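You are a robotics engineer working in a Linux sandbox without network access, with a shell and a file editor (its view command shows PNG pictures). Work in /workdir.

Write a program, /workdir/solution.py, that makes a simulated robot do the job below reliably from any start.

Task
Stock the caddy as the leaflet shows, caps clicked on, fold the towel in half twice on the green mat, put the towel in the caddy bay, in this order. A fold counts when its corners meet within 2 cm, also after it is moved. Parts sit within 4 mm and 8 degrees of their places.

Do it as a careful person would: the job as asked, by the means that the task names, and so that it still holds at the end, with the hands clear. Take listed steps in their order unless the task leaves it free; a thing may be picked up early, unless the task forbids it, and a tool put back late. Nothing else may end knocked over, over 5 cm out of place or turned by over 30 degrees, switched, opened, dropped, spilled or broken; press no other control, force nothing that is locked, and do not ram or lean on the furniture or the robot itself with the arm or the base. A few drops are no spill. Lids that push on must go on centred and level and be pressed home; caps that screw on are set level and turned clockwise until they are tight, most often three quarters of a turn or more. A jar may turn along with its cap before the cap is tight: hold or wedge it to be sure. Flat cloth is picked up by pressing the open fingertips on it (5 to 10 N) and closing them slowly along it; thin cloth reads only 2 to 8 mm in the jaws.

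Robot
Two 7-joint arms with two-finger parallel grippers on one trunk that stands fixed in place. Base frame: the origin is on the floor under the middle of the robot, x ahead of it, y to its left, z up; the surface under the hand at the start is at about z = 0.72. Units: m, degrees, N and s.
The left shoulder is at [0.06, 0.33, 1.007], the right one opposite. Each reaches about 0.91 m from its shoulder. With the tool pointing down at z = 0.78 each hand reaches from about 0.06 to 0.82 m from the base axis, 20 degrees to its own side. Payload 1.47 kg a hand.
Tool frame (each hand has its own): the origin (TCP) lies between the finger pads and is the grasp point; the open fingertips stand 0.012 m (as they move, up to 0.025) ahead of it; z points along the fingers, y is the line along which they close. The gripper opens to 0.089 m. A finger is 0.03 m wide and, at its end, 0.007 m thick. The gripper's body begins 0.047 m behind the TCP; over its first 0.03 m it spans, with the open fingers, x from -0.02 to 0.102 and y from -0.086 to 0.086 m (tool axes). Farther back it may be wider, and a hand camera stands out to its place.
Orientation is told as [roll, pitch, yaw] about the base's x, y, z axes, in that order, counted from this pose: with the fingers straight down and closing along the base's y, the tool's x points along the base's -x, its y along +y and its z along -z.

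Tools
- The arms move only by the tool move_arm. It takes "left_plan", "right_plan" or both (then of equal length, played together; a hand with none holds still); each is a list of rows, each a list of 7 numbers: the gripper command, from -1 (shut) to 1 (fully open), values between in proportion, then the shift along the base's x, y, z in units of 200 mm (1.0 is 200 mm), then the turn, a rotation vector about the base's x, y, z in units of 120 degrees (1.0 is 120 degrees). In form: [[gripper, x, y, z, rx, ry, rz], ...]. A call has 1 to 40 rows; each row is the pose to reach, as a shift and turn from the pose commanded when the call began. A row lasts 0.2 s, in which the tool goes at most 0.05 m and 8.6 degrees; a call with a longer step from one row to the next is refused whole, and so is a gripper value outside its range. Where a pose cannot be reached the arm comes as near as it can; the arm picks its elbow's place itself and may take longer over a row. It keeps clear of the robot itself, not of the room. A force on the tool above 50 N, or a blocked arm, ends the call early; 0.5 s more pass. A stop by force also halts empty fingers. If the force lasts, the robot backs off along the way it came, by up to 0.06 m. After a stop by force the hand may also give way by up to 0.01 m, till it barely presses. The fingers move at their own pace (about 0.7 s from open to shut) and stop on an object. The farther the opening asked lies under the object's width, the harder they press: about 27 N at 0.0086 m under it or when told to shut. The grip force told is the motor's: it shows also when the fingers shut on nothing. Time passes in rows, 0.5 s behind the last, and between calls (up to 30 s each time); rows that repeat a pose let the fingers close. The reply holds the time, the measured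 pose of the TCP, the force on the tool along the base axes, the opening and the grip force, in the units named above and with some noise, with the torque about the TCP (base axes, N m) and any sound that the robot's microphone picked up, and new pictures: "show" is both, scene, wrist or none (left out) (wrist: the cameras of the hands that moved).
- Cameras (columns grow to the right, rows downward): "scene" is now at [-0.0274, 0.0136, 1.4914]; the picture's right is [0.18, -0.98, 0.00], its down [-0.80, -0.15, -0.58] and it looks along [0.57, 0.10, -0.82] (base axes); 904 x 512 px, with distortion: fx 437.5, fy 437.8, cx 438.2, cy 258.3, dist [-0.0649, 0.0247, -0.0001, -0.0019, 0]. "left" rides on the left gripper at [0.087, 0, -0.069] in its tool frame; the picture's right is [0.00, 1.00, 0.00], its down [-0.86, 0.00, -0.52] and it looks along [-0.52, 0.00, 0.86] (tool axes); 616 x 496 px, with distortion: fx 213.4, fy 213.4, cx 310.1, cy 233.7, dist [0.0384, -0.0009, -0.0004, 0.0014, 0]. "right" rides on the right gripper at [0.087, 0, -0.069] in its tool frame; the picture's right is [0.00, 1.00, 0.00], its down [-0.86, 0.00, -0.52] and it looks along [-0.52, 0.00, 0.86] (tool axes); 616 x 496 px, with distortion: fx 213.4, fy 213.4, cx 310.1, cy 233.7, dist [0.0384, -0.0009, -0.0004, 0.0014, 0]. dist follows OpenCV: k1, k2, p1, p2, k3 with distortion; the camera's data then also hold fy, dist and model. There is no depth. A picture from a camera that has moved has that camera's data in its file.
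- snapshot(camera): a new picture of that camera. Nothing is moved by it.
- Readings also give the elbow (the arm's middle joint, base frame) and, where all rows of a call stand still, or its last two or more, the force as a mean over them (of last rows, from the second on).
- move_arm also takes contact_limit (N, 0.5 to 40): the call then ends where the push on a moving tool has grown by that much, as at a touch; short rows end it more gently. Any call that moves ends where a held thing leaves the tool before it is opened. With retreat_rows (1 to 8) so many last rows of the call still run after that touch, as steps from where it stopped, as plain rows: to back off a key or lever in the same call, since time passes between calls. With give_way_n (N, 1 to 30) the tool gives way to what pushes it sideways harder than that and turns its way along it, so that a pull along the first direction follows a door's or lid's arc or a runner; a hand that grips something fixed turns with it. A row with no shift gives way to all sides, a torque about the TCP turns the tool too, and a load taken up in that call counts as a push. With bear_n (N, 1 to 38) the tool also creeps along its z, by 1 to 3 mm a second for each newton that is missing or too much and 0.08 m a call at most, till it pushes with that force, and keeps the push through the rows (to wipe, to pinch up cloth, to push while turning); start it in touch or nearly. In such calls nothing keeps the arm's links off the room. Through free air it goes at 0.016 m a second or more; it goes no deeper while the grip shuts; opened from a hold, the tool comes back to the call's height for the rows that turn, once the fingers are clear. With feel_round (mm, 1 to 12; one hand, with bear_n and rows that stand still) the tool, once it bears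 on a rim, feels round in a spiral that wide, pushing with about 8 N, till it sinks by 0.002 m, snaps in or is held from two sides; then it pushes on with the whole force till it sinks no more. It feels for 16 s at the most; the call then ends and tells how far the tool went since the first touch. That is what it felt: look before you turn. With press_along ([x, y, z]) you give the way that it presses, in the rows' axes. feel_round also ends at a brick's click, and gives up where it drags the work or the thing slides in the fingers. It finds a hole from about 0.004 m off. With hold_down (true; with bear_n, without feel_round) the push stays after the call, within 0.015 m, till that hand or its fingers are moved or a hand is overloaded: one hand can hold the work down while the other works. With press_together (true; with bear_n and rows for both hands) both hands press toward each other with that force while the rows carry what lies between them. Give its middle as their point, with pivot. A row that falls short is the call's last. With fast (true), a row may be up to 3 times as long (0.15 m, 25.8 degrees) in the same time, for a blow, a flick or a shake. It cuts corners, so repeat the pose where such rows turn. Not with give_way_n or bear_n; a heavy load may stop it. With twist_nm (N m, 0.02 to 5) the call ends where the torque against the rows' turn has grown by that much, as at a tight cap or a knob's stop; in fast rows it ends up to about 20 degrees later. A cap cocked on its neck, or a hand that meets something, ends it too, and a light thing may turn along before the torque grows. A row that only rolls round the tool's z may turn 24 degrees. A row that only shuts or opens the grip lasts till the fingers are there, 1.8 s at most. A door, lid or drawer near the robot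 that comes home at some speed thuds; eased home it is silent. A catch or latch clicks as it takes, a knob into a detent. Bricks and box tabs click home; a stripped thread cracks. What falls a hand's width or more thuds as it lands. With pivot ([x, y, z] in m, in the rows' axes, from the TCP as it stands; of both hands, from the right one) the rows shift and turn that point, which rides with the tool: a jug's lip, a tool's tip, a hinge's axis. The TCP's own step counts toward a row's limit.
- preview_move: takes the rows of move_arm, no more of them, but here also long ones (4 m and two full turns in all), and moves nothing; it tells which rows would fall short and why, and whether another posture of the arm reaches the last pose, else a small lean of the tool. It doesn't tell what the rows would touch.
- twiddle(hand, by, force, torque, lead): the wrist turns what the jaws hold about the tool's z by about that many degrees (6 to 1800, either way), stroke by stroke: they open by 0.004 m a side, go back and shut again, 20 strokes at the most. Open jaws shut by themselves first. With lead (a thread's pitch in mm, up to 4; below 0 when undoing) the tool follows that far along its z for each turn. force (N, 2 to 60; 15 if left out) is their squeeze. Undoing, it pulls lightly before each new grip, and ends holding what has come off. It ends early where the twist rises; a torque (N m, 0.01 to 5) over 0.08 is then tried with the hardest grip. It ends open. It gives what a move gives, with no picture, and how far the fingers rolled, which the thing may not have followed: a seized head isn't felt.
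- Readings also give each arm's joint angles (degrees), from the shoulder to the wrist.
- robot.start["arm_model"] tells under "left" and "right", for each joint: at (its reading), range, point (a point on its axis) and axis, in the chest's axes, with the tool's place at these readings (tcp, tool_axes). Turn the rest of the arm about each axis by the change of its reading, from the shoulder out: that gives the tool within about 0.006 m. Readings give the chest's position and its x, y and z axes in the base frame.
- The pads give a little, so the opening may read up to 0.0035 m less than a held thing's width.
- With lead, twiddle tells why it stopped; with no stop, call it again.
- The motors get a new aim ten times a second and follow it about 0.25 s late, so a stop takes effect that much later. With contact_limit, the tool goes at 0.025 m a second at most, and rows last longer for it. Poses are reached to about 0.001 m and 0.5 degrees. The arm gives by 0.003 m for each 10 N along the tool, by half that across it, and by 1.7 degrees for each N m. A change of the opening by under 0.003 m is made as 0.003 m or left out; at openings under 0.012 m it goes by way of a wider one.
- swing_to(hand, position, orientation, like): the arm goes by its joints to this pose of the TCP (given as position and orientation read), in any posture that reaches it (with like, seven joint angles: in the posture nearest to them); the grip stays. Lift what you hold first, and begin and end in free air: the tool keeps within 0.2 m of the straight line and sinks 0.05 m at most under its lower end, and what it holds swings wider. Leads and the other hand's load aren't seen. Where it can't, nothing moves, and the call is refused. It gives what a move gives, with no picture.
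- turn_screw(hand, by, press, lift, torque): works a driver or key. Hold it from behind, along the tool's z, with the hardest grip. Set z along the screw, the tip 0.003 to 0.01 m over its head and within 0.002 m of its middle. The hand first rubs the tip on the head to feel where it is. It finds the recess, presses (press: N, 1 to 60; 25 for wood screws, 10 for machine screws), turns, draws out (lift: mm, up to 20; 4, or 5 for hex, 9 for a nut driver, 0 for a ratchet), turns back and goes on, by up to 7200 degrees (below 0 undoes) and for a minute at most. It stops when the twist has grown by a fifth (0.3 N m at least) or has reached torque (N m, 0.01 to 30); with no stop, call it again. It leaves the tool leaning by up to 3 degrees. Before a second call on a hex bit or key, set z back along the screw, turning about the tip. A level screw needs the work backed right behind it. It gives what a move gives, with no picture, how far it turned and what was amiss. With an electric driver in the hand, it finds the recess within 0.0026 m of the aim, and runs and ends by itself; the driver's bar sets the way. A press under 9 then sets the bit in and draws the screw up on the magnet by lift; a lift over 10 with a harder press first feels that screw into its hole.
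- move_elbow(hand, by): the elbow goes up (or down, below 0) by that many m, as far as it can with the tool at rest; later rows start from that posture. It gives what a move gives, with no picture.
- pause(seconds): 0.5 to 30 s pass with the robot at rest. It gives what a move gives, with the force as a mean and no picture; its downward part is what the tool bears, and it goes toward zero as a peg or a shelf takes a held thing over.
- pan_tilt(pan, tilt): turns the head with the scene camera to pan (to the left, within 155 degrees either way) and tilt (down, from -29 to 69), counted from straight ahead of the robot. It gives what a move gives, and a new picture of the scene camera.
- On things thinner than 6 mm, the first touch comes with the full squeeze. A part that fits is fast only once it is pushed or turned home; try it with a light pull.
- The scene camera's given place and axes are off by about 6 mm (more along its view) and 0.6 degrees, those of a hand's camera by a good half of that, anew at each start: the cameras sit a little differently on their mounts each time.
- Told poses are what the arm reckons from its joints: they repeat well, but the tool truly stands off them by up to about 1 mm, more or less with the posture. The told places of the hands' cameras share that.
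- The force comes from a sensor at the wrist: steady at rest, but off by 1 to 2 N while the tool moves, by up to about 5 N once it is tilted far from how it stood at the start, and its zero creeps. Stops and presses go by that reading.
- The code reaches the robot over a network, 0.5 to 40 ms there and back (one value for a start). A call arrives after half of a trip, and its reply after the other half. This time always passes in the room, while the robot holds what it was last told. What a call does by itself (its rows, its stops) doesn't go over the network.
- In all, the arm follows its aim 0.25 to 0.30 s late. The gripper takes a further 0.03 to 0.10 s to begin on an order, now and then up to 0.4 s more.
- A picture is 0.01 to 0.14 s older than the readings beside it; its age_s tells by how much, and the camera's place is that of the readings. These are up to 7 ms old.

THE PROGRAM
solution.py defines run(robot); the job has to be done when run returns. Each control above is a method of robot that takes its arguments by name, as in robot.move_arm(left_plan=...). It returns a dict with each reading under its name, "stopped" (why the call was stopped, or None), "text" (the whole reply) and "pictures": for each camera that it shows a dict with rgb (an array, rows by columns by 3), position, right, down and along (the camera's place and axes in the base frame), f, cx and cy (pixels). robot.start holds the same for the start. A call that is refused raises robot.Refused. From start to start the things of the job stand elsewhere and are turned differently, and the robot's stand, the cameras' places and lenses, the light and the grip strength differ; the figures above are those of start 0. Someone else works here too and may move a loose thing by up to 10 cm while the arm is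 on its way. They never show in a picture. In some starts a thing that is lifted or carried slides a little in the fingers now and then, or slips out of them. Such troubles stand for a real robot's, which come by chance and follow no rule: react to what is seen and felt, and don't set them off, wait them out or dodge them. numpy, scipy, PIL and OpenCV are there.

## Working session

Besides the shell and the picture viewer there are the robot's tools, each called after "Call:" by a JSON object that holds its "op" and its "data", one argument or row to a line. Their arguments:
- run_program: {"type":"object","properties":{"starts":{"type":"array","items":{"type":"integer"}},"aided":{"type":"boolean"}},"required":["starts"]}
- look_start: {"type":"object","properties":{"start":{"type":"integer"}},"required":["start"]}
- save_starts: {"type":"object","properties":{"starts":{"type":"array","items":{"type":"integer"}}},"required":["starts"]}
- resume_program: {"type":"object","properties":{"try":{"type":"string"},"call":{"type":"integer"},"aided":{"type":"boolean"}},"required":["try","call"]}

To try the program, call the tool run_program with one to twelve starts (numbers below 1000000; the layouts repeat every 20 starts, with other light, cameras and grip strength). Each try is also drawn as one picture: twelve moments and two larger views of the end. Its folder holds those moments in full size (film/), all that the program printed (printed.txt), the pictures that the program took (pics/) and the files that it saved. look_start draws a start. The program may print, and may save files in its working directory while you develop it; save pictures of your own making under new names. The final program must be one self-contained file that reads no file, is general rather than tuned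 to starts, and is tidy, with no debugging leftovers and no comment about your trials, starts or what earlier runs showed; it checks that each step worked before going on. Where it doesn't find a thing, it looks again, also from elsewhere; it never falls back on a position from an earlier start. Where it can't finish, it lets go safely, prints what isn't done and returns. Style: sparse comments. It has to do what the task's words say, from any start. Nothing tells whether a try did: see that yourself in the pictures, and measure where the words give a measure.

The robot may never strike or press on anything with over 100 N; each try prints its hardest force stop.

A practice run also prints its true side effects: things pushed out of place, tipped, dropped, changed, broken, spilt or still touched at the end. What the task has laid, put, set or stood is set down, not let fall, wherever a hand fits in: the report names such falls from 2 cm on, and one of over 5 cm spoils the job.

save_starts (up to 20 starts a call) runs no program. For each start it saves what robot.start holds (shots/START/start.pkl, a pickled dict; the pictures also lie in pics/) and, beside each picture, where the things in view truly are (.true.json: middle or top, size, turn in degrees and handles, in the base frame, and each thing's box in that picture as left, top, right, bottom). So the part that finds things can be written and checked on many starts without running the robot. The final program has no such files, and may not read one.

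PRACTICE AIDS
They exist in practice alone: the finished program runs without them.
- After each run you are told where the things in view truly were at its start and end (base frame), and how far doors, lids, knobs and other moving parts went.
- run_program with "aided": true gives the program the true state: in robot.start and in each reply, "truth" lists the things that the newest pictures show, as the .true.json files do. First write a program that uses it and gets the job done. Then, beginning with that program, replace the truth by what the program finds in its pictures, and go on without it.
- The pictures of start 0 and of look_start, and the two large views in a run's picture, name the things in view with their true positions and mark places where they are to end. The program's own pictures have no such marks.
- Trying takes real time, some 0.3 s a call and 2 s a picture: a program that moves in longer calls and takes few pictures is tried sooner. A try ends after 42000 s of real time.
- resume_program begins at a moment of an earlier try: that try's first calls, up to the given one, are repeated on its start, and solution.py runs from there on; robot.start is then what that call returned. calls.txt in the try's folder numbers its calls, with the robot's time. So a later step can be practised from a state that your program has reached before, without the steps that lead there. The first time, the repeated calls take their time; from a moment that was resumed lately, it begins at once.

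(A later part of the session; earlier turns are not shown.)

Call:
{"op": "run_program", "data": {
  "starts": [200,201,202,204,205,206,208,210,211,214,215,217],
  "aided": true
}}

```text
start 200: the program ran to its end; ended at 553 s after 304 calls; force stops 0; side effects: none; picture: runs/035_start200/film.png
truly, at the start (base frame, m): cleaning caddy middle [0.64, -0.042, 0.738], turned -91.0 degrees; air duster can middle [0.457, 0.109, 0.8], turned -141.0 degrees; wipes pot middle [0.469, -0.127, 0.761], turned 5.0 degrees; blue spray bottle middle [0.367, 0.034, 0.772], turned 158.0 degrees; green spray bottle middle [0.481, 0.011, 0.772], turned -17.0 degrees; swab tube middle [0.387, 0.1, 0.759], turned 162.0 degrees; keyboard brush middle [0.346, -0.156, 0.76], turned -71.0 degrees; label remover bottle middle [0.323, 0.108, 0.757], turned -101.0 degrees; blue spray cap middle [0.344, -0.104, 0.733], turned 50.0 degrees; green spray cap middle [0.372, -0.278, 0.733], turned -128.0 degrees; red spray cap middle [0.436, -0.066, 0.733], turned -24.0 degrees; teal pot lid middle [0.407, -0.209, 0.728], turned 98.0 degrees; towel middle [0.52, 0.37, 0.741], its own corners [[0.562, 0.406, 0.723], [0.575, 0.302, 0.741], [0.547, 0.266, 0.723], [0.405, 0.326, 0.723]], 25% lying open; green mat top [0.56, 0.35, 0.722], turned -90.0 degrees; caddy bay top [0.64, 0.028, 0.725], turned -91.0 degrees
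truly, at the end (base frame, m): cleaning caddy middle [0.64, -0.042, 0.738], turned -90.0 degrees; air duster can middle [0.712, -0.111, 0.805], turned -141.0 degrees; wipes pot middle [0.71, -0.181, 0.766], turned 4.0 degrees; blue spray bottle middle [0.639, -0.11, 0.777], turned 159.0 degrees; green spray bottle middle [0.638, -0.182, 0.777], turned -17.0 degrees; swab tube middle [0.569, -0.098, 0.764], turned 162.0 degrees; keyboard brush middle [0.568, -0.144, 0.765], turned -71.0 degrees; label remover bottle middle [0.569, -0.191, 0.762], turned -105.0 degrees; blue spray cap middle [0.639, -0.11, 0.821], turned 1.0 degrees; green spray cap middle [0.638, -0.182, 0.821], turned -128.0 degrees; red spray cap middle [0.712, -0.111, 0.878], turned -27.0 degrees; teal pot lid middle [0.71, -0.181, 0.804], turned 94.0 degrees; towel middle [0.468, 0.426, 0.727], its own corners [[0.507, 0.523, 0.724], [0.505, 0.534, 0.737], [0.509, 0.522, 0.742], [0.506, 0.517, 0.723]], 27% lying open; green mat top [0.56, 0.35, 0.722], turned -90.0 degrees; caddy bay top [0.64, 0.028, 0.725], turned -90.0 degrees
Looking again: a hand did not get there.

start 201: the program ran to its end; ended at 569 s after 319 calls; force stops 0; side effects: none; picture: runs/035_start201/film.png
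truly, at the start (base frame, m): cleaning caddy middle [0.688, -0.146, 0.738], turned -92.0 degrees; air duster can middle [0.489, 0.053, 0.8], turned -48.0 degrees; wipes pot middle [0.478, -0.197, 0.761], turned 5.0 degrees; blue spray bottle middle [0.466, -0.106, 0.772], turned 170.0 degrees; green spray bottle middle [0.515, -0.035, 0.772], turned 105.0 degrees; swab tube middle [0.454, -0.033, 0.759], turned -104.0 degrees; keyboard brush middle [0.376, -0.101, 0.76], turned -109.0 degrees; label remover bottle middle [0.381, 0.051, 0.757], turned -56.0 degrees; blue spray cap middle [0.405, -0.231, 0.733], turned 77.0 degrees; green spray cap middle [0.384, -0.161, 0.733], turned -41.0 degrees; red spray cap middle [0.402, -0.306, 0.733], turned -13.0 degrees; teal pot lid middle [0.52, -0.3, 0.728], turned -87.0 degrees; towel middle [0.614, 0.317, 0.738], its own corners [[0.626, 0.364, 0.723], [0.71, 0.255, 0.723], [0.718, 0.245, 0.723], [0.47, 0.278, 0.723]], 31% lying open; green mat top [0.61, 0.3, 0.722], turned -90.0 degrees; caddy bay top [0.69, -0.076, 0.725], turned -92.0 degrees
truly, at the end (base frame, m): cleaning caddy middle [0.688, -0.146, 0.738], turned -92.0 degrees; air duster can middle [0.758, -0.217, 0.805], turned -45.0 degrees; wipes pot middle [0.755, -0.289, 0.766], turned 6.0 degrees; blue spray bottle middle [0.686, -0.216, 0.777], turned 170.0 degrees; green spray bottle middle [0.684, -0.285, 0.777], turned 105.0 degrees; swab tube middle [0.616, -0.201, 0.764], turned -104.0 degrees; keyboard brush middle [0.614, -0.248, 0.765], turned -109.0 degrees; label remover bottle middle [0.614, -0.293, 0.762], turned -56.0 degrees; blue spray cap middle [0.686, -0.216, 0.821], turned 93.0 degrees; green spray cap middle [0.684, -0.285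, 0.821], turned -36.0 degrees; red spray cap middle [0.758, -0.217, 0.878], turned -42.0 degrees; teal pot lid middle [0.755, -0.289, 0.804], turned -72.0 degrees; towel middle [0.524, 0.368, 0.726], its own corners [[0.562, 0.476, 0.723], [0.57, 0.472, 0.723], [0.551, 0.465, 0.723], [0.541, 0.466, 0.732]], 28% lying open; green mat top [0.61, 0.3, 0.722], turned -90.0 degrees; caddy bay top [0.69, -0.076, 0.725], turned -92.0 degrees
Looking again: the can slipped out.
Looking again: a hand did not get there.

start 202: the program ran to its end; ended at 586 s after 318 calls; force stops 0; side effects: none; picture: runs/035_start202/film.png
truly, at the start (base frame, m): cleaning caddy middle [0.645, -0.17, 0.738], turned -88.0 degrees; air duster can middle [0.42, 0.004, 0.8], turned -12.0 degrees; wipes pot middle [0.436, -0.22, 0.761], turned 5.0 degrees; blue spray bottle middle [0.393, -0.152, 0.772], turned -2.0 degrees; green spray bottle middle [0.479, -0.127, 0.772], turned -2.0 degrees; swab tube middle [0.351, -0.301, 0.759], turned 92.0 degrees; keyboard brush middle [0.384, -0.356, 0.76], turned -135.0 degrees; label remover bottle middle [0.39, -0.065, 0.757], turned 38.0 degrees; blue spray cap middle [0.34, -0.101, 0.733], turned 177.0 degrees; green spray cap middle [0.37, -0.242, 0.733], turned -146.0 degrees; red spray cap middle [0.327, -0.353, 0.733], turned -12.0 degrees; teal pot lid middle [0.472, -0.326, 0.728], turned -70.0 degrees; towel middle [0.505, 0.295, 0.74], its own corners [[0.535, 0.346, 0.723], [0.598, 0.261, 0.76], [0.581, 0.204, 0.723], [0.371, 0.29, 0.723]], 30% lying open; green mat top [0.56, 0.25, 0.722], turned -90.0 degrees; caddy bay top [0.643, -0.1, 0.725], turned -88.0 degrees
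truly, at the end (base frame, m): cleaning caddy middle [0.645, -0.17, 0.738], turned -88.0 degrees; air duster can middle [0.72, -0.236, 0.805], turned -12.0 degrees; wipes pot middle [0.72, -0.306, 0.766], turned 4.0 degrees; blue spray bottle middle [0.647, -0.239, 0.777], turned -1.0 degrees; green spray bottle middle [0.65, -0.309, 0.777], turned -3.0 degrees; swab tube middle [0.576, -0.229, 0.764], turned 107.0 degrees; keyboard brush middle [0.578, -0.276, 0.765], turned -135.0 degrees; label remover bottle middle [0.579, -0.321, 0.762], turned 38.0 degrees; blue spray cap middle [0.647, -0.239, 0.821], turned 178.0 degrees; green spray cap middle [0.65, -0.309, 0.821], turned -149.0 degrees; red spray cap middle [0.72, -0.236, 0.878], turned 63.0 degrees; teal pot lid middle [0.72, -0.306, 0.804], turned -70.0 degrees; towel middle [0.634, -0.103, 0.733], its own corners [[0.556, -0.014, 0.742], [0.577, -0.032, 0.726], [0.575, -0.031, 0.727], [0.555, -0.025, 0.733]], 25% lying open; green mat top [0.56, 0.25, 0.722], turned -90.0 degrees; caddy bay top [0.643, -0.1, 0.725], turned -88.0 degrees

start 204: the program ran to its end; ended at 526 s after 288 calls; force stops 0; side effects: none; picture: runs/035_start204/film.png
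truly, at the start (base frame, m): cleaning caddy middle [0.712, -0.107, 0.738], turned -90.0 degrees; air duster can middle [0.504, 0.026, 0.8], turned -10.0 degrees; wipes pot middle [0.51, -0.196, 0.761], turned 1.0 degrees; blue spray bottle middle [0.426, -0.161, 0.772], turned 122.0 degrees; green spray bottle middle [0.491, -0.116, 0.772], turned -172.0 degrees; swab tube middle [0.429, 0.028, 0.759], turned 146.0 degrees; keyboard brush middle [0.558, -0.055, 0.76], turned -102.0 degrees; label remover bottle middle [0.433, -0.075, 0.757], turned -59.0 degrees; blue spray cap middle [0.378, 0.045, 0.733], turned -86.0 degrees; green spray cap middle [0.376, -0.075, 0.733], turned 171.0 degrees; red spray cap middle [0.404, -0.22, 0.733], turned 87.0 degrees; teal pot lid middle [0.417, -0.298, 0.728], turned -109.0 degrees; towel middle [0.621, 0.334, 0.74], its own corners [[0.655, 0.371, 0.723], [0.702, 0.286, 0.728], [0.678, 0.247, 0.726], [0.483, 0.344, 0.723]], 30% lying open; green mat top [0.61, 0.3, 0.722], turned -90.0 degrees; caddy bay top [0.712, -0.037, 0.725], turned -90.0 degrees
truly, at the end (base frame, m): cleaning caddy middle [0.712, -0.107, 0.738], turned -90.0 degrees; air duster can middle [0.785, -0.175, 0.805], turned -10.0 degrees; wipes pot middle [0.785, -0.246, 0.766], turned 1.0 degrees; blue spray bottle middle [0.714, -0.176, 0.777], turned 123.0 degrees; green spray bottle middle [0.713, -0.246, 0.777], turned -172.0 degrees; swab tube middle [0.642, -0.165, 0.764], turned 146.0 degrees; keyboard brush middle [0.642, -0.211, 0.765], turned -103.0 degrees; label remover bottle middle [0.643, -0.256, 0.762], turned -62.0 degrees; blue spray cap middle [0.714, -0.176, 0.821], turned -90.0 degrees; green spray cap middle [0.713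, -0.246, 0.821], turned 172.0 degrees; red spray cap middle [0.785, -0.175, 0.878], turned 68.0 degrees; teal pot lid middle [0.785, -0.246, 0.804], turned -110.0 degrees; towel middle [0.518, 0.36, 0.729], its own corners [[0.585, 0.441, 0.723], [0.545, 0.472, 0.734], [0.571, 0.459, 0.723], [0.535, 0.446, 0.734]], 26% lying open; green mat top [0.61, 0.3, 0.722], turned -90.0 degrees; caddy bay top [0.712, -0.037, 0.725], turned -90.0 degrees
Looking again: a hand did not get there.

start 205: the program ran to its end; ended at 594 s after 334 calls; force stops 0; side effects: none; picture: runs/035_start205/film.png
truly, at the start (base frame, m): cleaning caddy middle [0.7, -0.185, 0.738], turned -89.0 degrees; air duster can middle [0.458, -0.03, 0.8], turned -7.0 degrees; wipes pot middle [0.449, -0.215, 0.761], turned -173.0 degrees; blue spray bottle middle [0.54, -0.165, 0.772], turned -4.0 degrees; green spray bottle middle [0.473, -0.101, 0.772], turned 92.0 degrees; swab tube middle [0.428, -0.155, 0.759], turned -88.0 degrees; keyboard brush middle [0.49, -0.297, 0.76], turned 47.0 degrees; label remover bottle middle [0.39, -0.03, 0.757], turned 13.0 degrees; blue spray cap middle [0.523, -0.03, 0.733], turned -146.0 degrees; green spray cap middle [0.517, -0.238, 0.733], turned 106.0 degrees; red spray cap middle [0.408, -0.314, 0.733], turned -41.0 degrees; teal pot lid middle [0.49, -0.371, 0.728], turned 178.0 degrees; towel middle [0.615, 0.231, 0.74], its own corners [[0.645, 0.286, 0.723], [0.687, 0.172, 0.748], [0.696, 0.148, 0.723], [0.453, 0.239, 0.723]], 32% lying open; green mat top [0.61, 0.25, 0.722], turned -90.0 degrees; caddy bay top [0.699, -0.115, 0.725], turned -89.0 degrees
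truly, at the end (base frame, m): cleaning caddy middle [0.7, -0.184, 0.738], turned -89.0 degrees; air duster can middle [0.774, -0.252, 0.805], turned -6.0 degrees; wipes pot middle [0.773, -0.322, 0.766], turned -173.0 degrees; blue spray bottle middle [0.702, -0.253, 0.777], turned -5.0 degrees; green spray bottle middle [0.703, -0.323, 0.777], turned 93.0 degrees; swab tube middle [0.631, -0.243, 0.764], turned -88.0 degrees; keyboard brush middle [0.631, -0.289, 0.765], turned 47.0 degrees; label remover bottle middle [0.632, -0.335, 0.762], turned 13.0 degrees; blue spray cap middle [0.702, -0.253, 0.821], turned -151.0 degrees; green spray cap middle [0.703, -0.323, 0.821], turned 76.0 degrees; red spray cap middle [0.774, -0.252, 0.878], turned -71.0 degrees; teal pot lid middle [0.773, -0.322, 0.804], turned 178.0 degrees; towel middle [0.635, 0.265, 0.732], its own corners [[0.568, 0.244, 0.734], [0.504, 0.093, 0.726], [0.642, 0.257, 0.729], [0.809, 0.421, 0.73]], 50% lying open; green mat top [0.61, 0.25, 0.722], turned -90.0 degrees; caddy bay top [0.699, -0.114, 0.725], turned -89.0 degrees
Looking again: no corner of the towel came free.

start 206: the program ran to its end; ended at 721 s after 385 calls; force stops 0; side effects: none; picture: runs/035_start206/film.png
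truly, at the start (base frame, m): cleaning caddy middle [0.735, -0.253, 0.738], turned -86.0 degrees; air duster can middle [0.465, -0.091, 0.8], turned 73.0 degrees; wipes pot middle [0.559, -0.374, 0.761], turned -7.0 degrees; blue spray bottle middle [0.554, -0.262, 0.772], turned -156.0 degrees; green spray bottle middle [0.55, -0.121, 0.772], turned -168.0 degrees; swab tube middle [0.481, -0.355, 0.759], turned -14.0 degrees; keyboard brush middle [0.423, -0.186, 0.76], turned -38.0 degrees; label remover bottle middle [0.487, -0.176, 0.757], turned -178.0 degrees; blue spray cap middle [0.555, -0.185, 0.733], turned 131.0 degrees; green spray cap middle [0.489, -0.267, 0.733], turned -48.0 degrees; red spray cap middle [0.446, -0.414, 0.733], turned -52.0 degrees; teal pot lid middle [0.557, -0.458, 0.728], turned -10.0 degrees; towel middle [0.63, 0.098, 0.74], its own corners [[0.65, 0.141, 0.723], [0.716, 0.068, 0.752], [0.704, 0.002, 0.723], [0.507, 0.107, 0.723]], 29% lying open; green mat top [0.66, 0.15, 0.722], turned -90.0 degrees; caddy bay top [0.729, -0.184, 0.725], turned -86.0 degrees
truly, at the end (base frame, m): cleaning caddy middle [0.735, -0.253, 0.738], turned -86.0 degrees; air duster can middle [0.811, -0.316, 0.805], turned -51.0 degrees; wipes pot middle [0.818, -0.386, 0.766], turned -5.0 degrees; blue spray bottle middle [0.741, -0.322, 0.777], turned -156.0 degrees; green spray bottle middle [0.746, -0.392, 0.777], turned -168.0 degrees; swab tube middle [0.669, -0.315, 0.764], turned -14.0 degrees; keyboard brush middle [0.672, -0.362, 0.765], turned -38.0 degrees; label remover bottle middle [0.677, -0.407, 0.762], turned -178.0 degrees; blue spray cap middle [0.741, -0.322, 0.821], turned 130.0 degrees; green spray cap middle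 [0.746, -0.392, 0.821], turned -47.0 degrees; red spray cap middle [0.811, -0.316, 0.878], turned -52.0 degrees; teal pot lid middle [0.818, -0.386, 0.804], turned -101.0 degrees; towel middle [0.68, 0.176, 0.734], its own corners [[0.644, 0.135, 0.732], [0.508, 0.048, 0.726], [0.653, 0.143, 0.723], [0.852, 0.331, 0.742]], 44% lying open; green mat top [0.66, 0.15, 0.722], turned -90.0 degrees; caddy bay top [0.73, -0.184, 0.725], turned -86.0 degrees
Looking again: the can slipped out.
Looking again: the lid is not where it was.
Looking again: no corner of the towel came free.
Looking again: no corner of the towel came free.

start 208: the program ran to its end; ended at 564 s after 311 calls; force stops 0; side effects: none; picture: runs/035_start208/film.png
truly, at the start (base frame, m): cleaning caddy middle [0.638, -0.165, 0.738], turned -88.0 degrees; air duster can middle [0.377, 0.002, 0.8], turned 124.0 degrees; wipes pot middle [0.443, -0.32, 0.761], turned -26.0 degrees; blue spray bottle middle [0.433, -0.203, 0.772], turned 13.0 degrees; green spray bottle middle [0.388, -0.142, 0.772], turned -102.0 degrees; swab tube middle [0.328, -0.196, 0.759], turned 0.0 degrees; keyboard brush middle [0.343, -0.383, 0.76], turned -32.0 degrees; label remover bottle middle [0.464, -0.115, 0.757], turned -108.0 degrees; blue spray cap middle [0.468, -0.065, 0.733], turned -107.0 degrees; green spray cap middle [0.326, -0.141, 0.733], turned -110.0 degrees; red spray cap middle [0.469, 0.011, 0.733], turned -165.0 degrees; teal pot lid middle [0.35, -0.312, 0.728], turned -27.0 degrees; towel middle [0.502, 0.231, 0.74], its own corners [[0.535, 0.274, 0.723], [0.56, 0.139, 0.723], [0.549, 0.127, 0.723], [0.354, 0.28, 0.723]], 31% lying open; green mat top [0.56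, 0.25, 0.722], turned -90.0 degrees; caddy bay top [0.635, -0.095, 0.725], turned -88.0 degrees
truly, at the end (base frame, m): cleaning caddy middle [0.638, -0.164, 0.738], turned -88.0 degrees; air duster can middle [0.713, -0.229, 0.805], turned 124.0 degrees; wipes pot middle [0.715, -0.301, 0.766], turned -26.0 degrees; blue spray bottle middle [0.642, -0.234, 0.777], turned 13.0 degrees; green spray bottle middle [0.644, -0.303, 0.777], turned -104.0 degrees; swab tube middle [0.569, -0.224, 0.764], turned 1.0 degrees; keyboard brush middle [0.573, -0.271, 0.765], turned -31.0 degrees; label remover bottle middle [0.573, -0.316, 0.762], turned -108.0 degrees; blue spray cap middle [0.642, -0.234, 0.821], turned -140.0 degrees; green spray cap middle [0.644, -0.303, 0.821], turned -154.0 degrees; red spray cap middle [0.713, -0.229, 0.878], turned -161.0 degrees; teal pot lid middle [0.715, -0.301, 0.804], turned -27.0 degrees; towel middle [0.604, -0.121, 0.742], its own corners [[0.566, -0.02, 0.726], [0.549, -0.038, 0.727], [0.537, -0.07, 0.726], [0.489, -0.121, 0.738]], 28% lying open; green mat top [0.56, 0.25, 0.722], turned -90.0 degrees; caddy bay top [0.635, -0.095, 0.725], turned -88.0 degrees

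start 210: the program ran to its end; ended at 557 s after 305 calls; force stops 0; side effects: none; picture: runs/035_start210/film.png
truly, at the start (base frame, m): cleaning caddy middle [0.755, -0.104, 0.738], turned -89.0 degrees; air duster can middle [0.54, 0.046, 0.8], turned -5.0 degrees; wipes pot middle [0.565, -0.176, 0.761], turned -11.0 degrees; blue spray bottle middle [0.568, -0.1, 0.772], turned -2.0 degrees; green spray bottle middle [0.56, -0.028, 0.772], turned -45.0 degrees; swab tube middle [0.438, -0.042, 0.759], turned 131.0 degrees; keyboard brush middle [0.481, -0.299, 0.76], turned 176.0 degrees; label remover bottle middle [0.469, 0.014, 0.757], turned 67.0 degrees; blue spray cap middle [0.5, -0.192, 0.733], turned 155.0 degrees; green spray cap middle [0.486, -0.122, 0.733], turned -139.0 degrees; red spray cap middle [0.43, -0.222, 0.733], turned -71.0 degrees; teal pot lid middle [0.544, -0.27, 0.728], turned -122.0 degrees; towel middle [0.651, 0.348, 0.741], its own corners [[0.686, 0.389, 0.723], [0.717, 0.287, 0.736], [0.708, 0.254, 0.723], [0.525, 0.357, 0.723]], 28% lying open; green mat top [0.66, 0.3, 0.722], turned -90.0 degrees; caddy bay top [0.753, -0.034, 0.725], turned -89.0 degrees
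truly, at the end (base frame, m): cleaning caddy middle [0.755, -0.104, 0.738], turned -88.0 degrees; air duster can middle [0.829, -0.17, 0.805], turned -4.0 degrees; wipes pot middle [0.831, -0.241, 0.766], turned -11.0 degrees; blue spray bottle middle [0.756, -0.173, 0.777], turned -2.0 degrees; green spray bottle middle [0.759, -0.243, 0.777], turned -61.0 degrees; swab tube middle [0.686, -0.163, 0.764], turned 131.0 degrees; keyboard brush middle [0.688, -0.209, 0.765], turned 176.0 degrees; label remover bottle middle [0.689, -0.254, 0.762], turned 67.0 degrees; blue spray cap middle [0.756, -0.173, 0.821], turned 155.0 degrees; green spray cap middle [0.759, -0.243, 0.821], turned -139.0 degrees; red spray cap middle [0.829, -0.17, 0.878], turned -71.0 degrees; teal pot lid middle [0.831, -0.241, 0.804], turned 163.0 degrees; towel middle [0.558, 0.364, 0.726], its own corners [[0.592, 0.471, 0.724], [0.58, 0.475, 0.733], [0.582, 0.461, 0.734], [0.593, 0.466, 0.723]], 27% lying open; green mat top [0.66, 0.3, 0.722], turned -90.0 degrees; caddy bay top [0.753, -0.034, 0.725], turned -88.0 degrees
Looking again: a hand did not get there.

start 211: the program ran to its end; ended at 697 s after 373 calls; force stops 0; side effects: none; picture: runs/035_start211/film.png
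truly, at the start (base frame, m): cleaning caddy middle [0.648, -0.208, 0.738], turned -92.0 degrees; air duster can middle [0.444, -0.073, 0.8], turned 5.0 degrees; wipes pot middle [0.465, -0.314, 0.761], turned 143.0 degrees; blue spray bottle middle [0.389, -0.174, 0.772], turned 22.0 degrees; green spray bottle middle [0.466, -0.202, 0.772], turned -15.0 degrees; swab tube middle [0.411, -0.233, 0.759], turned -4.0 degrees; keyboard brush middle [0.387, -0.323, 0.76], turned -53.0 degrees; label remover bottle middle [0.459, -0.138, 0.757], turned -73.0 degrees; blue spray cap middle [0.348, -0.09, 0.733], turned 55.0 degrees; green spray cap middle [0.335, -0.405, 0.733], turned -4.0 degrees; red spray cap middle [0.347, -0.239, 0.733], turned 142.0 degrees; teal pot lid middle [0.43, -0.395, 0.728], turned 97.0 degrees; towel middle [0.527, 0.119, 0.74], its own corners [[0.548, 0.159, 0.723], [0.592, 0.056, 0.742], [0.606, 0.028, 0.729], [0.427, 0.14, 0.723]], 27% lying open; green mat top [0.56, 0.2, 0.722], turned -90.0 degrees; caddy bay top [0.65, -0.138, 0.725], turned -92.0 degrees
truly, at the end (base frame, m): cleaning caddy middle [0.648, -0.208, 0.738], turned -92.0 degrees; air duster can middle [0.718, -0.279, 0.805], turned 4.0 degrees; wipes pot middle [0.714, -0.349, 0.766], turned 143.0 degrees; blue spray bottle middle [0.646, -0.277, 0.777], turned 10.0 degrees; green spray bottle middle [0.642, -0.347, 0.777], turned -11.0 degrees; swab tube middle [0.576, -0.263, 0.764], turned -4.0 degrees; keyboard brush middle [0.574, -0.309, 0.765], turned -52.0 degrees; label remover bottle middle [0.573, -0.354, 0.762], turned -72.0 degrees; blue spray cap middle [0.646, -0.277, 0.821], turned 56.0 degrees; green spray cap middle [0.642, -0.347, 0.821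], turned -3.0 degrees; red spray cap middle [0.718, -0.279, 0.878], turned 67.0 degrees; teal pot lid middle [0.714, -0.349, 0.804], turned 82.0 degrees; towel middle [0.626, -0.17, 0.738], its own corners [[0.58, -0.063, 0.732], [0.563, -0.067, 0.735], [0.609, -0.162, 0.726], [0.537, -0.195, 0.738]], 26% lying open; green mat top [0.56, 0.2, 0.722], turned -90.0 degrees; caddy bay top [0.65, -0.138, 0.725], turned -92.0 degrees
Looking again: the green bottle slipped out.
Looking again: the blue bottle slipped out.

start 214: the program ran to its end; ended at 596 s after 322 calls; force stops 0; side effects: none; picture: runs/035_start214/film.png
truly, at the start (base frame, m): cleaning caddy middle [0.702, -0.304, 0.738], turned -87.0 degrees; air duster can middle [0.508, -0.107, 0.8], turned -18.0 degrees; wipes pot middle [0.464, -0.347, 0.761], turned -8.0 degrees; blue spray bottle middle [0.478, -0.254, 0.772], turned 46.0 degrees; green spray bottle middle [0.525, -0.189, 0.772], turned -12.0 degrees; swab tube middle [0.405, -0.098, 0.759], turned -36.0 degrees; keyboard brush middle [0.404, -0.481, 0.76], turned -95.0 degrees; label remover bottle middle [0.387, -0.222, 0.757], turned -91.0 degrees; blue spray cap middle [0.468, -0.181, 0.733], turned -152.0 degrees; green spray cap middle [0.395, -0.277, 0.733], turned -98.0 degrees; red spray cap middle [0.391, -0.342, 0.733], turned 101.0 degrees; teal pot lid middle [0.489, -0.443, 0.728], turned -171.0 degrees; towel middle [0.568, 0.113, 0.741], its own corners [[0.582, 0.162, 0.723], [0.657, 0.074, 0.753], [0.656, 0.046, 0.723], [0.425, 0.087, 0.723]], 29% lying open; caddy bay top [0.698, -0.234, 0.725], turned -87.0 degrees
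truly, at the end (base frame, m): cleaning caddy middle [0.702, -0.304, 0.738], turned -87.0 degrees; air duster can middle [0.777, -0.37, 0.805], turned -18.0 degrees; wipes pot middle [0.78, -0.441, 0.766], turned -7.0 degrees; blue spray bottle middle [0.705, -0.373, 0.777], turned 46.0 degrees; green spray bottle middle [0.708, -0.444, 0.777], turned -13.0 degrees; swab tube middle [0.634, -0.365, 0.764], turned -36.0 degrees; keyboard brush middle [0.636, -0.41, 0.765], turned -95.0 degrees; label remover bottle middle [0.639, -0.456, 0.762], turned -91.0 degrees; blue spray cap middle [0.705, -0.373, 0.821], turned -151.0 degrees; green spray cap middle [0.708, -0.444, 0.821], turned -144.0 degrees; red spray cap middle [0.777, -0.37, 0.878], turned 54.0 degrees; teal pot lid middle [0.78, -0.441, 0.804], turned -171.0 degrees; towel middle [0.683, -0.231, 0.731], its own corners [[0.608, -0.149, 0.738], [0.623, -0.15, 0.726], [0.614, -0.152, 0.727], [0.607, -0.146, 0.736]], 26% lying open; green mat top [0.61, 0.15, 0.722], turned -90.0 degrees; caddy bay top [0.698, -0.234, 0.725], turned -87.0 degrees

start 215: the program ran to its end; ended at 681 s after 356 calls; force stops 0; side effects: none; picture: runs/035_start215/film.png
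truly, at the start (base frame, m): cleaning caddy middle [0.651, -0.126, 0.738], turned -92.0 degrees; air duster can middle [0.465, -0.022, 0.8], turned -8.0 degrees; wipes pot middle [0.413, -0.218, 0.761], turned 5.0 degrees; blue spray bottle middle [0.478, -0.119, 0.772], turned -7.0 degrees; green spray bottle middle [0.485, 0.048, 0.772], turned 103.0 degrees; swab tube middle [0.422, -0.13, 0.759], turned -150.0 degrees; keyboard brush middle [0.372, 0.018, 0.76], turned -93.0 degrees; label remover bottle middle [0.386, -0.075, 0.757], turned -169.0 degrees; blue spray cap middle [0.335, -0.034, 0.733], turned 3.0 degrees; green spray cap middle [0.365, -0.155, 0.733], turned -125.0 degrees; red spray cap middle [0.341, -0.326, 0.733], turned -68.0 degrees; teal pot lid middle [0.42, -0.298, 0.728], turned 41.0 degrees; towel middle [0.565, 0.334, 0.741], its own corners [[0.599, 0.368, 0.723], [0.631, 0.27, 0.746], [0.583, 0.212, 0.723], [0.521, 0.312, 0.761]], 25% lying open; green mat top [0.56, 0.3, 0.722], turned -90.0 degrees; caddy bay top [0.655, -0.056, 0.725], turned -92.0 degrees
truly, at the end (base frame, m): cleaning caddy middle [0.651, -0.126, 0.738], turned -93.0 degrees; air duster can middle [0.72, -0.197, 0.805], turned -8.0 degrees; wipes pot middle [0.716, -0.268, 0.766], turned 5.0 degrees; blue spray bottle middle [0.649, -0.195, 0.777], turned -6.0 degrees; green spray bottle middle [0.646, -0.264, 0.777], turned 103.0 degrees; swab tube middle [0.579, -0.181, 0.764], turned -151.0 degrees; keyboard brush middle [0.576, -0.226, 0.765], turned -93.0 degrees; label remover bottle middle [0.575, -0.272, 0.762], turned -169.0 degrees; blue spray cap middle [0.649, -0.195, 0.821], turned 2.0 degrees; green spray cap middle [0.646, -0.264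, 0.821], turned -125.0 degrees; red spray cap middle [0.72, -0.197, 0.878], turned -65.0 degrees; teal pot lid middle [0.716, -0.268, 0.804], turned 41.0 degrees; towel middle [0.558, 0.412, 0.739], its own corners [[0.518, 0.465, 0.737], [0.56, 0.485, 0.739], [0.626, 0.305, 0.724], [0.454, 0.438, 0.724]], 20% lying open; green mat top [0.56, 0.3, 0.722], turned -90.0 degrees; caddy bay top [0.654, -0.056, 0.725], turned -93.0 degrees
Looking again: the towel is not where it was.

start 217: the program ran to its end; ended at 629 s after 349 calls; force stops 0; side effects: none; picture: runs/035_start217/film.png
truly, at the start (base frame, m): cleaning caddy middle [0.645, -0.307, 0.738], turned -89.0 degrees; air duster can middle [0.463, -0.149, 0.8], turned -7.0 degrees; wipes pot middle [0.468, -0.441, 0.761], turned -11.0 degrees; blue spray bottle middle [0.362, -0.391, 0.772], turned -86.0 degrees; green spray bottle middle [0.481, -0.323, 0.772], turned 175.0 degrees; swab tube middle [0.335, -0.276, 0.759], turned -61.0 degrees; keyboard brush middle [0.399, -0.442, 0.76], turned 94.0 degrees; label remover bottle middle [0.469, -0.215, 0.757], turned 117.0 degrees; blue spray cap middle [0.431, -0.516, 0.733], turned 69.0 degrees; green spray cap middle [0.359, -0.176, 0.733], turned -107.0 degrees; red spray cap middle [0.407, -0.326, 0.733], turned -163.0 degrees; teal pot lid middle [0.335, -0.48, 0.728], turned -79.0 degrees; towel middle [0.571, 0.037, 0.741], its own corners [[0.601, 0.079, 0.723], [0.619, -0.039, 0.736], [0.638, -0.053, 0.723], [0.43, 0.056, 0.723]], 30% lying open; green mat top [0.56, 0.1, 0.722], turned -90.0 degrees; caddy bay top [0.644, -0.237, 0.725], turned -89.0 degrees
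truly, at the end (base frame, m): cleaning caddy middle [0.646, -0.307, 0.738], turned -89.0 degrees; air duster can middle [0.72, -0.375, 0.805], turned -7.0 degrees; wipes pot middle [0.72, -0.445, 0.766], turned -11.0 degrees; blue spray bottle middle [0.648, -0.377, 0.777], turned -40.0 degrees; green spray bottle middle [0.649, -0.446, 0.777], turned 176.0 degrees; swab tube middle [0.577, -0.365, 0.764], turned -46.0 degrees; keyboard brush middle [0.578, -0.412, 0.765], turned 94.0 degrees; label remover bottle middle [0.579, -0.458, 0.762], turned 117.0 degrees; blue spray cap middle [0.648, -0.377, 0.821], turned 73.0 degrees; green spray cap middle [0.649, -0.446, 0.821], turned -100.0 degrees; red spray cap middle [0.72, -0.375, 0.878], turned 162.0 degrees; teal pot lid middle [0.72, -0.445, 0.804], turned -80.0 degrees; towel middle [0.634, -0.238, 0.734], its own corners [[0.591, -0.146, 0.737], [0.579, -0.176, 0.727], [0.593, -0.144, 0.726], [0.548, -0.173, 0.732]], 23% lying open; green mat top [0.56, 0.1, 0.722], turned -90.0 degrees; caddy bay top [0.644, -0.237, 0.725], turned -89.0 degrees
```

```bash
cd /workdir; for s in 200 201 202 204 208 210; do echo "=== $s"; sed -n '/^STOCKED/,$p' runs/035_start$s/log.txt | grep -v "^   towel\|^mat\|pinch\|MOVED" | sed -e 's/true \[\[.*\]\] open/open/' -e 's/quad \[\[.*\]\] sides/sides/' -e 's/scoop left \[.*true corner/sL/' -e 's/scoop right \[.*true corner/sR/' | cut -c1-250 | awk '/sL|sR|tail|span/{printf "%s;", $0; next}{print}' | tr -s ' '; done
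```

```text
=== 200
STOCKED 281.1
STEP 312.9 folds 0
 open 0.25 top 0.792 DIST [49, 106, 141, 154, 173, 176]
 sides [0.171 0.128 0.177 0.187] skew 0.051 gaps [0.019 0.006 0.004 0.02 ] filled 0.945
 sL 3 at 17 z 0.723; tail 0.389 37 true corner 1 at 9 z 0.728; sL 1 at 2 z 0.728; tail 0.405 37 true corner 3 at 8 z 0.727; sL 3 at 3 z 0.727; tail 0.418 33 true corner 1 at 8 z 0.724; sR 1 at 3 z 0.724; span 0.436 [0.002, 0.0024]; seams {'left': 11, 'right': 28} right ['true corner 0 at 8 z 0.723', 'true corner 2 at 8 z 0.724']
 sR 2 at 2 z 0.725; span 0.227 [0.002, 0.0024];STEP 474.3 folds 0
 open 0.92 top 0.741 DIST [257, 298, 343, 350, 442, 444]
 sides [0.346 0.251 0.331 0.302] skew 0.004 gaps [0.017 0.009 0.013 0.008] filled 0.983
 span 0.253 [0.0024, 0.0024];STEP 507.0 folds 1
 open 0.51 top 0.734 DIST [4, 8, 290, 293, 295, 299]
 sides [0.291 0.163 0.298 0.175] skew 0.001 gaps [0.007 0.009 0.005 0.015] filled 1.001
placed mean [0.521 0.496 0.739] rel [[-15, 26, -15], [17, -25, 21], [13, -21, 11], [-16, 20, -16]] max xy 59 3d 69 open 0.24 top 0.771 o 0.0068 0.0072
combed mean [0.506 0.524 0.732] rel [[1, -1, -8], [-1, 10, 4], [2, -3, 12], [0, -7, -9]] max xy 17 3d 21 open 0.27 top 0.744 o 0.0396 0.0404
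MISSED 545.5 a hand did not get there
STEP 552.7 folds 1
 open 0.27 top 0.742 DIST [6, 14, 17, 18, 20, 22]
 sides [0.148 0.182 0.147 0.175] skew 0.009 gaps [0.012 0.006 0.002 0.003] filled 1.026
 sides [0.178 0.149 0.185 0.148] skew 0.009 gaps [0.004 0.012 0.006 0.003] filled 0.998
FAILED time
END 552.7
 open 0.27 top 0.742 DIST [6, 14, 17, 18, 20, 22]
=== 201
STOCKED 323.3
STEP 354.3 folds 0
 open 0.31 top 0.775 DIST [13, 138, 150, 178, 241, 250]
 sides [0.174 0.147 0.231 0.208] skew 0.047 gaps [0.021 0.014 0.029 0.026] filled 0.925
 sL 3 at 5 z 0.723; tail 0.401 43 true corner 1 at 7 z 0.729; sL 1 at 3 z 0.729; !! 396.4 ['stopped in row 3 (left hand): the held thing left the tool; the commanded pose is now the measured one'] [[14, 23, 10, 129, -61, 31, 119]]
 sL 1 at 2 z 0.728; tail 0.412 27 true corner 3 at 2 z 0.724; sR 3 at 1 z 0.724; !! 434.7 ['stopped in row 2 (right hand): the held thing left the tool; the commanded pose is now the measured one'] [[60, 48, -4, 91, -28, 21, 55]]
 span 0.427 [0.0022, 0.0025]; seams {'left': 11, 'right': 27} right ['true corner 2 at 5 z 0.724', 'true corner 0 at 5 z 0.723']
 sR 0 at 1 z 0.723; span 0.229 [0.0022, 0.0076];STEP 484.8 folds 0
 open 0.93 top 0.744 DIST [279, 299, 333, 340, 437, 450]
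 sides [0.351 0.266 0.338 0.301] skew 0.012 gaps [0.01 0.006 0.011 0.009] filled 0.985
 span 0.256 [0.0014, 0.0025];STEP 524.4 folds 1
 open 0.55 top 0.734 DIST [18, 28, 293, 294, 296, 297]
 sides [0.297 0.188 0.298 0.187] skew 0.008 gaps [0.005 0.005 0.001 0.014] filled 1.013
placed mean [0.569 0.443 0.744] rel [[13, -20, 20], [0, 28, -16], [-17, 21, -14], [4, -28, 12]] max xy 56 3d 63 open 0.28 top 0.769 o 0.0047 0.004
combed mean [0.555 0.469 0.728] rel [[4, 4, -4], [14, 3, -3], [-4, -4, 0], [-14, -3, 7]] max xy 29 3d 30 open 0.28 top 0.742 o 0.04 0.04
MISSED 562.6 a hand did not get there
STEP 569.4 folds 1
 open 0.28 top 0.741 DIST [9, 13, 16, 20, 25, 31]
 sides [0.143 0.193 0.156 0.188] skew 0.016 gaps [0.007 0.002 0.009 0.012] filled 1.013
 sides [0.157 0.192 0.144 0.197] skew 0.016 gaps [0.01 0.016 0.007 0.002] filled 0.987
FAILED time
END 569.4
 open 0.28 top 0.741 DIST [9, 13, 16, 20, 25, 31]
=== 202
STOCKED 288.4
STEP 319.2 folds 0
 open 0.3 top 0.776 DIST [70, 112, 149, 173, 227, 232]
 sides [0.264 0.141 0.182 0.201] skew 0.034 gaps [0.024 0.059 0.009 0.03 ] filled 0.892
 sL 3 at 25 z 0.723; tail 0.405 35 true corner 1 at 5 z 0.725; sL 1 at 1 z 0.725; !! 364.5 ['stopped in row 2 (left hand): the held thing left the tool; the commanded pose is now the measured one'] [[22, 18, 9, 137, -64, 28, 123]]
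 sL 1 at 1 z 0.725; tail 0.414 28 true corner 3 at 4 z 0.724; sR 3 at 0 z 0.724; span 0.441 [0.0029, 0.0029]; seams {'left': 10, 'right': 26} right ['true corner 2 at 4 z 0.723', 'true corner 0 at 4 z 0.723']
 sR 0 at 1 z 0.723; span 0.237 [0.0029, 0.0072];STEP 461.9 folds 0
 open 0.92 top 0.746 DIST [281, 298, 331, 346, 433, 457]
 sides [0.351 0.282 0.319 0.295] skew 0.036 gaps [0.005 0.008 0.005 0.006] filled 0.990
 span 0.253 [0.0029, 0.0024];STEP 502.1 folds 1
 open 0.51 top 0.74 DIST [2, 4, 296, 297, 298, 298]
 sides [0.297 0.176 0.297 0.162] skew 0.007 gaps [0.006 0.005 0.004 0.003] filled 1.009
 !! 517.0 ['stopped in row 2 (right hand): the held thing left the tool; the commanded pose is now the measured one'] [[15, 38, 0, 100, -4, 45, 51], [26, 39, 18, 109, -141, 16, 143]]
placed mean [0.508 0.404 0.738] rel [[19, -22, 12], [-21, 21, -15], [-18, 21, -13], [20, -21, 17]] max xy 59 3d 67 open 0.26 top 0.771 o 0.0067 0.0045
combed mean [0.49 0.436 0.729] rel [[4, 10, 6], [-3, -11, -6], [0, -11, -5], [0, 12, 4]] max xy 23 3d 25 open 0.29 top 0.742 o 0.0397 0.0403
STEP 542.1 folds 2
 open 0.29 top 0.742 DIST [3, 5, 25, 25, 26, 26]
 sides [0.166 0.181 0.152 0.189] skew 0.015 gaps [0.021 0.007 0.003 0.001] filled 1.023
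hang mean [ 0.546 -0.025 0.78 ] rel [[-26, 9, 13], [18, -5, -4], [14, -5, -2], [-5, 0, -5]] max xy 47 3d 50 open 0.07 top 0.922 o 0.012 0.0072
laid mean [ 0.566 -0.026 0.732] rel [[-10, 11, 10], [11, -7, -6], [9, -5, -5], [-11, 0, 1]] max xy 28 3d 32 open 0.21 top 0.772 o 0.012 0.0072
combed mean [ 0.566 -0.026 0.732] rel [[-10, 12, 10], [11, -6, -6], [9, -5, -5], [-11, 1, 1]] max xy 28 3d 32 open 0.25 top 0.752 o 0.0301 0.0301
END 585.9
 open 0.25 top 0.752 DIST [2, 14, 22, 24, 30, 32]
=== 204
STOCKED 293.0
STEP 323.7 folds 0
 open 0.3 top 0.777 DIST [46, 97, 126, 174, 218, 227]
 sides [0.23 0.137 0.207 0.183] skew 0.006 gaps [0.018 0.036 0.027 0.031] filled 0.901
 sL 3 at 19 z 0.723; !! 335.4 ['stopped in row 3 (left hand): the held thing left the tool; the commanded pose is now the measured one'] [[2, 18, 3, 138, 116, 1, -120]]
 tail 0.411 32 true corner 1 at 6 z 0.726; sL 1 at 1 z 0.726; tail 0.418 35 true corner 3 at 4 z 0.725; sR 3 at 1 z 0.725; span 0.438 [0.0025, 0.0025]; seams {'left': 14, 'right': 20} right ['true corner 2 at 5 z 0.725', 'true corner 0 at 3 z 0.723']
 sR 0 at 2 z 0.723; span 0.228 [0.0025, 0.0025];STEP 444.3 folds 0
 open 0.91 top 0.751 DIST [265, 298, 334, 347, 433, 450]
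 sides [0.353 0.266 0.313 0.301] skew 0.038 gaps [0.01 0.009 0.004 0.011] filled 0.985
 span 0.246 [0.0095, 0.0025];STEP 480.3 folds 1
 open 0.52 top 0.741 DIST [29, 38, 272, 294, 298, 318]
 sides [0.289 0.173 0.313 0.174] skew 0.019 gaps [0.012 0.002 0.023 0.006] filled 0.984
placed mean [0.564 0.409 0.738] rel [[18, -117, 3], [-19, 62, -4], [7, 49, -15], [-6, 5, 18]] max xy 183 3d 183 open 0.27 top 0.786 o 0.0028 0.0039
combed mean [0.56 0.453 0.73 ] rel [[24, -13, -7], [-15, 19, 4], [11, 6, -7], [-20, -11, 12]] max xy 50 3d 52 open 0.26 top 0.754 o 0.0395 0.04
MISSED 518.7 a hand did not get there
STEP 525.8 folds 1
 open 0.26 top 0.752 DIST [23, 28, 31, 40, 51, 52]
 sides [0.142 0.171 0.145 0.181] skew 0.021 gaps [0.007 0.004 0.001 0.016] filled 0.966
 sides [0.145 0.184 0.143 0.175] skew 0.021 gaps [0.001 0.02 0.007 0.005] filled 0.941
FAILED time
END 525.8
 open 0.26 top 0.752 DIST [23, 28, 31, 40, 51, 52]
=== 208
STOCKED 282.9
STEP 314.6 folds 0
 open 0.31 top 0.779 DIST [16, 137, 148, 181, 248, 250]
 sides [0.238 0.118 0.199 0.207] skew 0.042 gaps [0.021 0.034 0.008 0.034] filled 0.939
 sL 3 at 7 z 0.723; tail 0.392 37 true corner 1 at 7 z 0.728; sL 1 at 0 z 0.728; tail 0.411 35 true corner 3 at 6 z 0.727; sR 3 at 2 z 0.727; span 0.436 [0.0024, 0.0027]; seams {'left': 14, 'right': 41} right ['true corner 2 at 4 z 0.723', 'true corner 0 at 4 z 0.723']
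 sR 0 at 2 z 0.723; span 0.233 [0.0024, 0.0071];STEP 440.4 folds 0
 open 0.93 top 0.745 DIST [288, 297, 333, 334, 437, 450]
 sides [0.338 0.272 0.336 0.298] skew 0.017 gaps [0.005 0.006 0.012 0.009] filled 0.994
 span 0.252 [0.0031, 0.0017];STEP 479.0 folds 1
 open 0.48 top 0.739 DIST [8, 10, 290, 296, 297, 303]
 sides [0.294 0.163 0.298 0.163] skew 0.002 gaps [0.002 0.003 0.003 0.003] filled 1.013
placed mean [0.506 0.391 0.742] rel [[15, -22, 12], [-16, 27, -19], [-5, 24, -19], [8, -27, 25]] max xy 59 3d 74 open 0.25 top 0.773 o 0.0027 0.0061
combed mean [0.496 0.411 0.728] rel [[10, -13, 5], [-6, 7, -6], [5, 4, -5], [-7, 1, 4]] max xy 26 3d 28 open 0.25 top 0.748 o 0.0394 0.0401
STEP 523.2 folds 2
 open 0.25 top 0.747 DIST [8, 11, 12, 18, 23, 27]
 sides [0.141 0.166 0.154 0.161] skew 0.007 gaps [0.001 0.002 0.003 0.002] filled 1.042
hang mean [ 0.535 -0.072 0.748] rel [[3, 43, 48], [14, 32, -1], [27, -4, -21], [-46, -70, -27]] max xy 123 3d 144 open 0.12 top 0.914 o 0.0095 0.0099
laid mean [ 0.535 -0.064 0.731] rel [[29, 40, -5], [15, 26, -4], [2, -7, -5], [-47, -58, 14]] max xy 124 3d 125 open 0.25 top 0.783 o 0.0095 0.0099
combed mean [ 0.535 -0.062 0.729] rel [[31, 42, -3], [14, 24, -2], [2, -8, -3], [-46, -59, 9]] max xy 127 3d 128 open 0.28 top 0.78 o 0.0296 0.0299
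END 564.3
 open 0.28 top 0.78 DIST [25, 34, 58, 71, 103, 128]
=== 210
STOCKED 289.8
STEP 320.5 folds 0
 open 0.28 top 0.782 DIST [37, 107, 137, 164, 205, 210]
 sides [0.149 0.171 0.227 0.177] skew 0.052 gaps [0.006 0.005 0.046 0.021] filled 0.930
 sL 3 at 14 z 0.723; !! 330.3 ['stopped in row 2 (left hand): the held thing left the tool; the commanded pose is now the measured one'] [[-26, 26, 33, 140, 60, -15, -64]]
 tail 0.39 14 true corner 1 at 7 z 0.723; sL 1 at 3 z 0.723; tail 0.405 40 true corner 3 at 9 z 0.73; sL 3 at 2 z 0.73; tail 0.41 31 true corner 1 at 5 z 0.723; sR 1 at 2 z 0.723; span 0.436 [0.0024, 0.0024]; seams {'left': 6, 'right': 9} right ['true corner 0 at 8 z 0.726', 'true corner 2 at 6 z 0.723']
 sR 2 at 3 z 0.723; span 0.23 [0.0024, 0.0027];STEP 478.4 folds 0
 open 0.9 top 0.748 DIST [261, 299, 336, 343, 431, 448]
 sides [0.333 0.275 0.312 0.297] skew 0.022 gaps [0.007 0.001 0.006 0.008] filled 0.995
 span 0.256 [0.0024, 0.0024];STEP 512.2 folds 1
 open 0.51 top 0.738 DIST [5, 13, 293, 298, 299, 303]
 sides [0.293 0.161 0.298 0.176] skew 0.007 gaps [0.011 0.011 0.005 0.009] filled 0.998
placed mean [0.604 0.442 0.739] rel [[-12, 29, -15], [17, -27, 19], [6, -25, 14], [-12, 24, -16]] max xy 63 3d 72 open 0.26 top 0.77 o 0.0065 0.0041
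combed mean [0.587 0.466 0.731] rel [[5, 5, -7], [-5, 5, 9], [-4, -8, 8], [6, 0, -8]] max xy 16 3d 22 open 0.27 top 0.743 o 0.0405 0.0399
MISSED 549.5 a hand did not get there
STEP 556.9 folds 1
 open 0.27 top 0.742 DIST [5, 14, 16, 16, 17, 19]
 sides [0.145 0.178 0.153 0.18 ] skew 0.005 gaps [0.01 0.006 0.005 0.005] filled 1.030
 sides [0.154 0.184 0.146 0.182] skew 0.005 gaps [0.006 0.007 0.01 0.006] filled 1.002
FAILED time
END 556.9
 open 0.27 top 0.742 DIST [5, 14, 16, 16, 17, 19]
```

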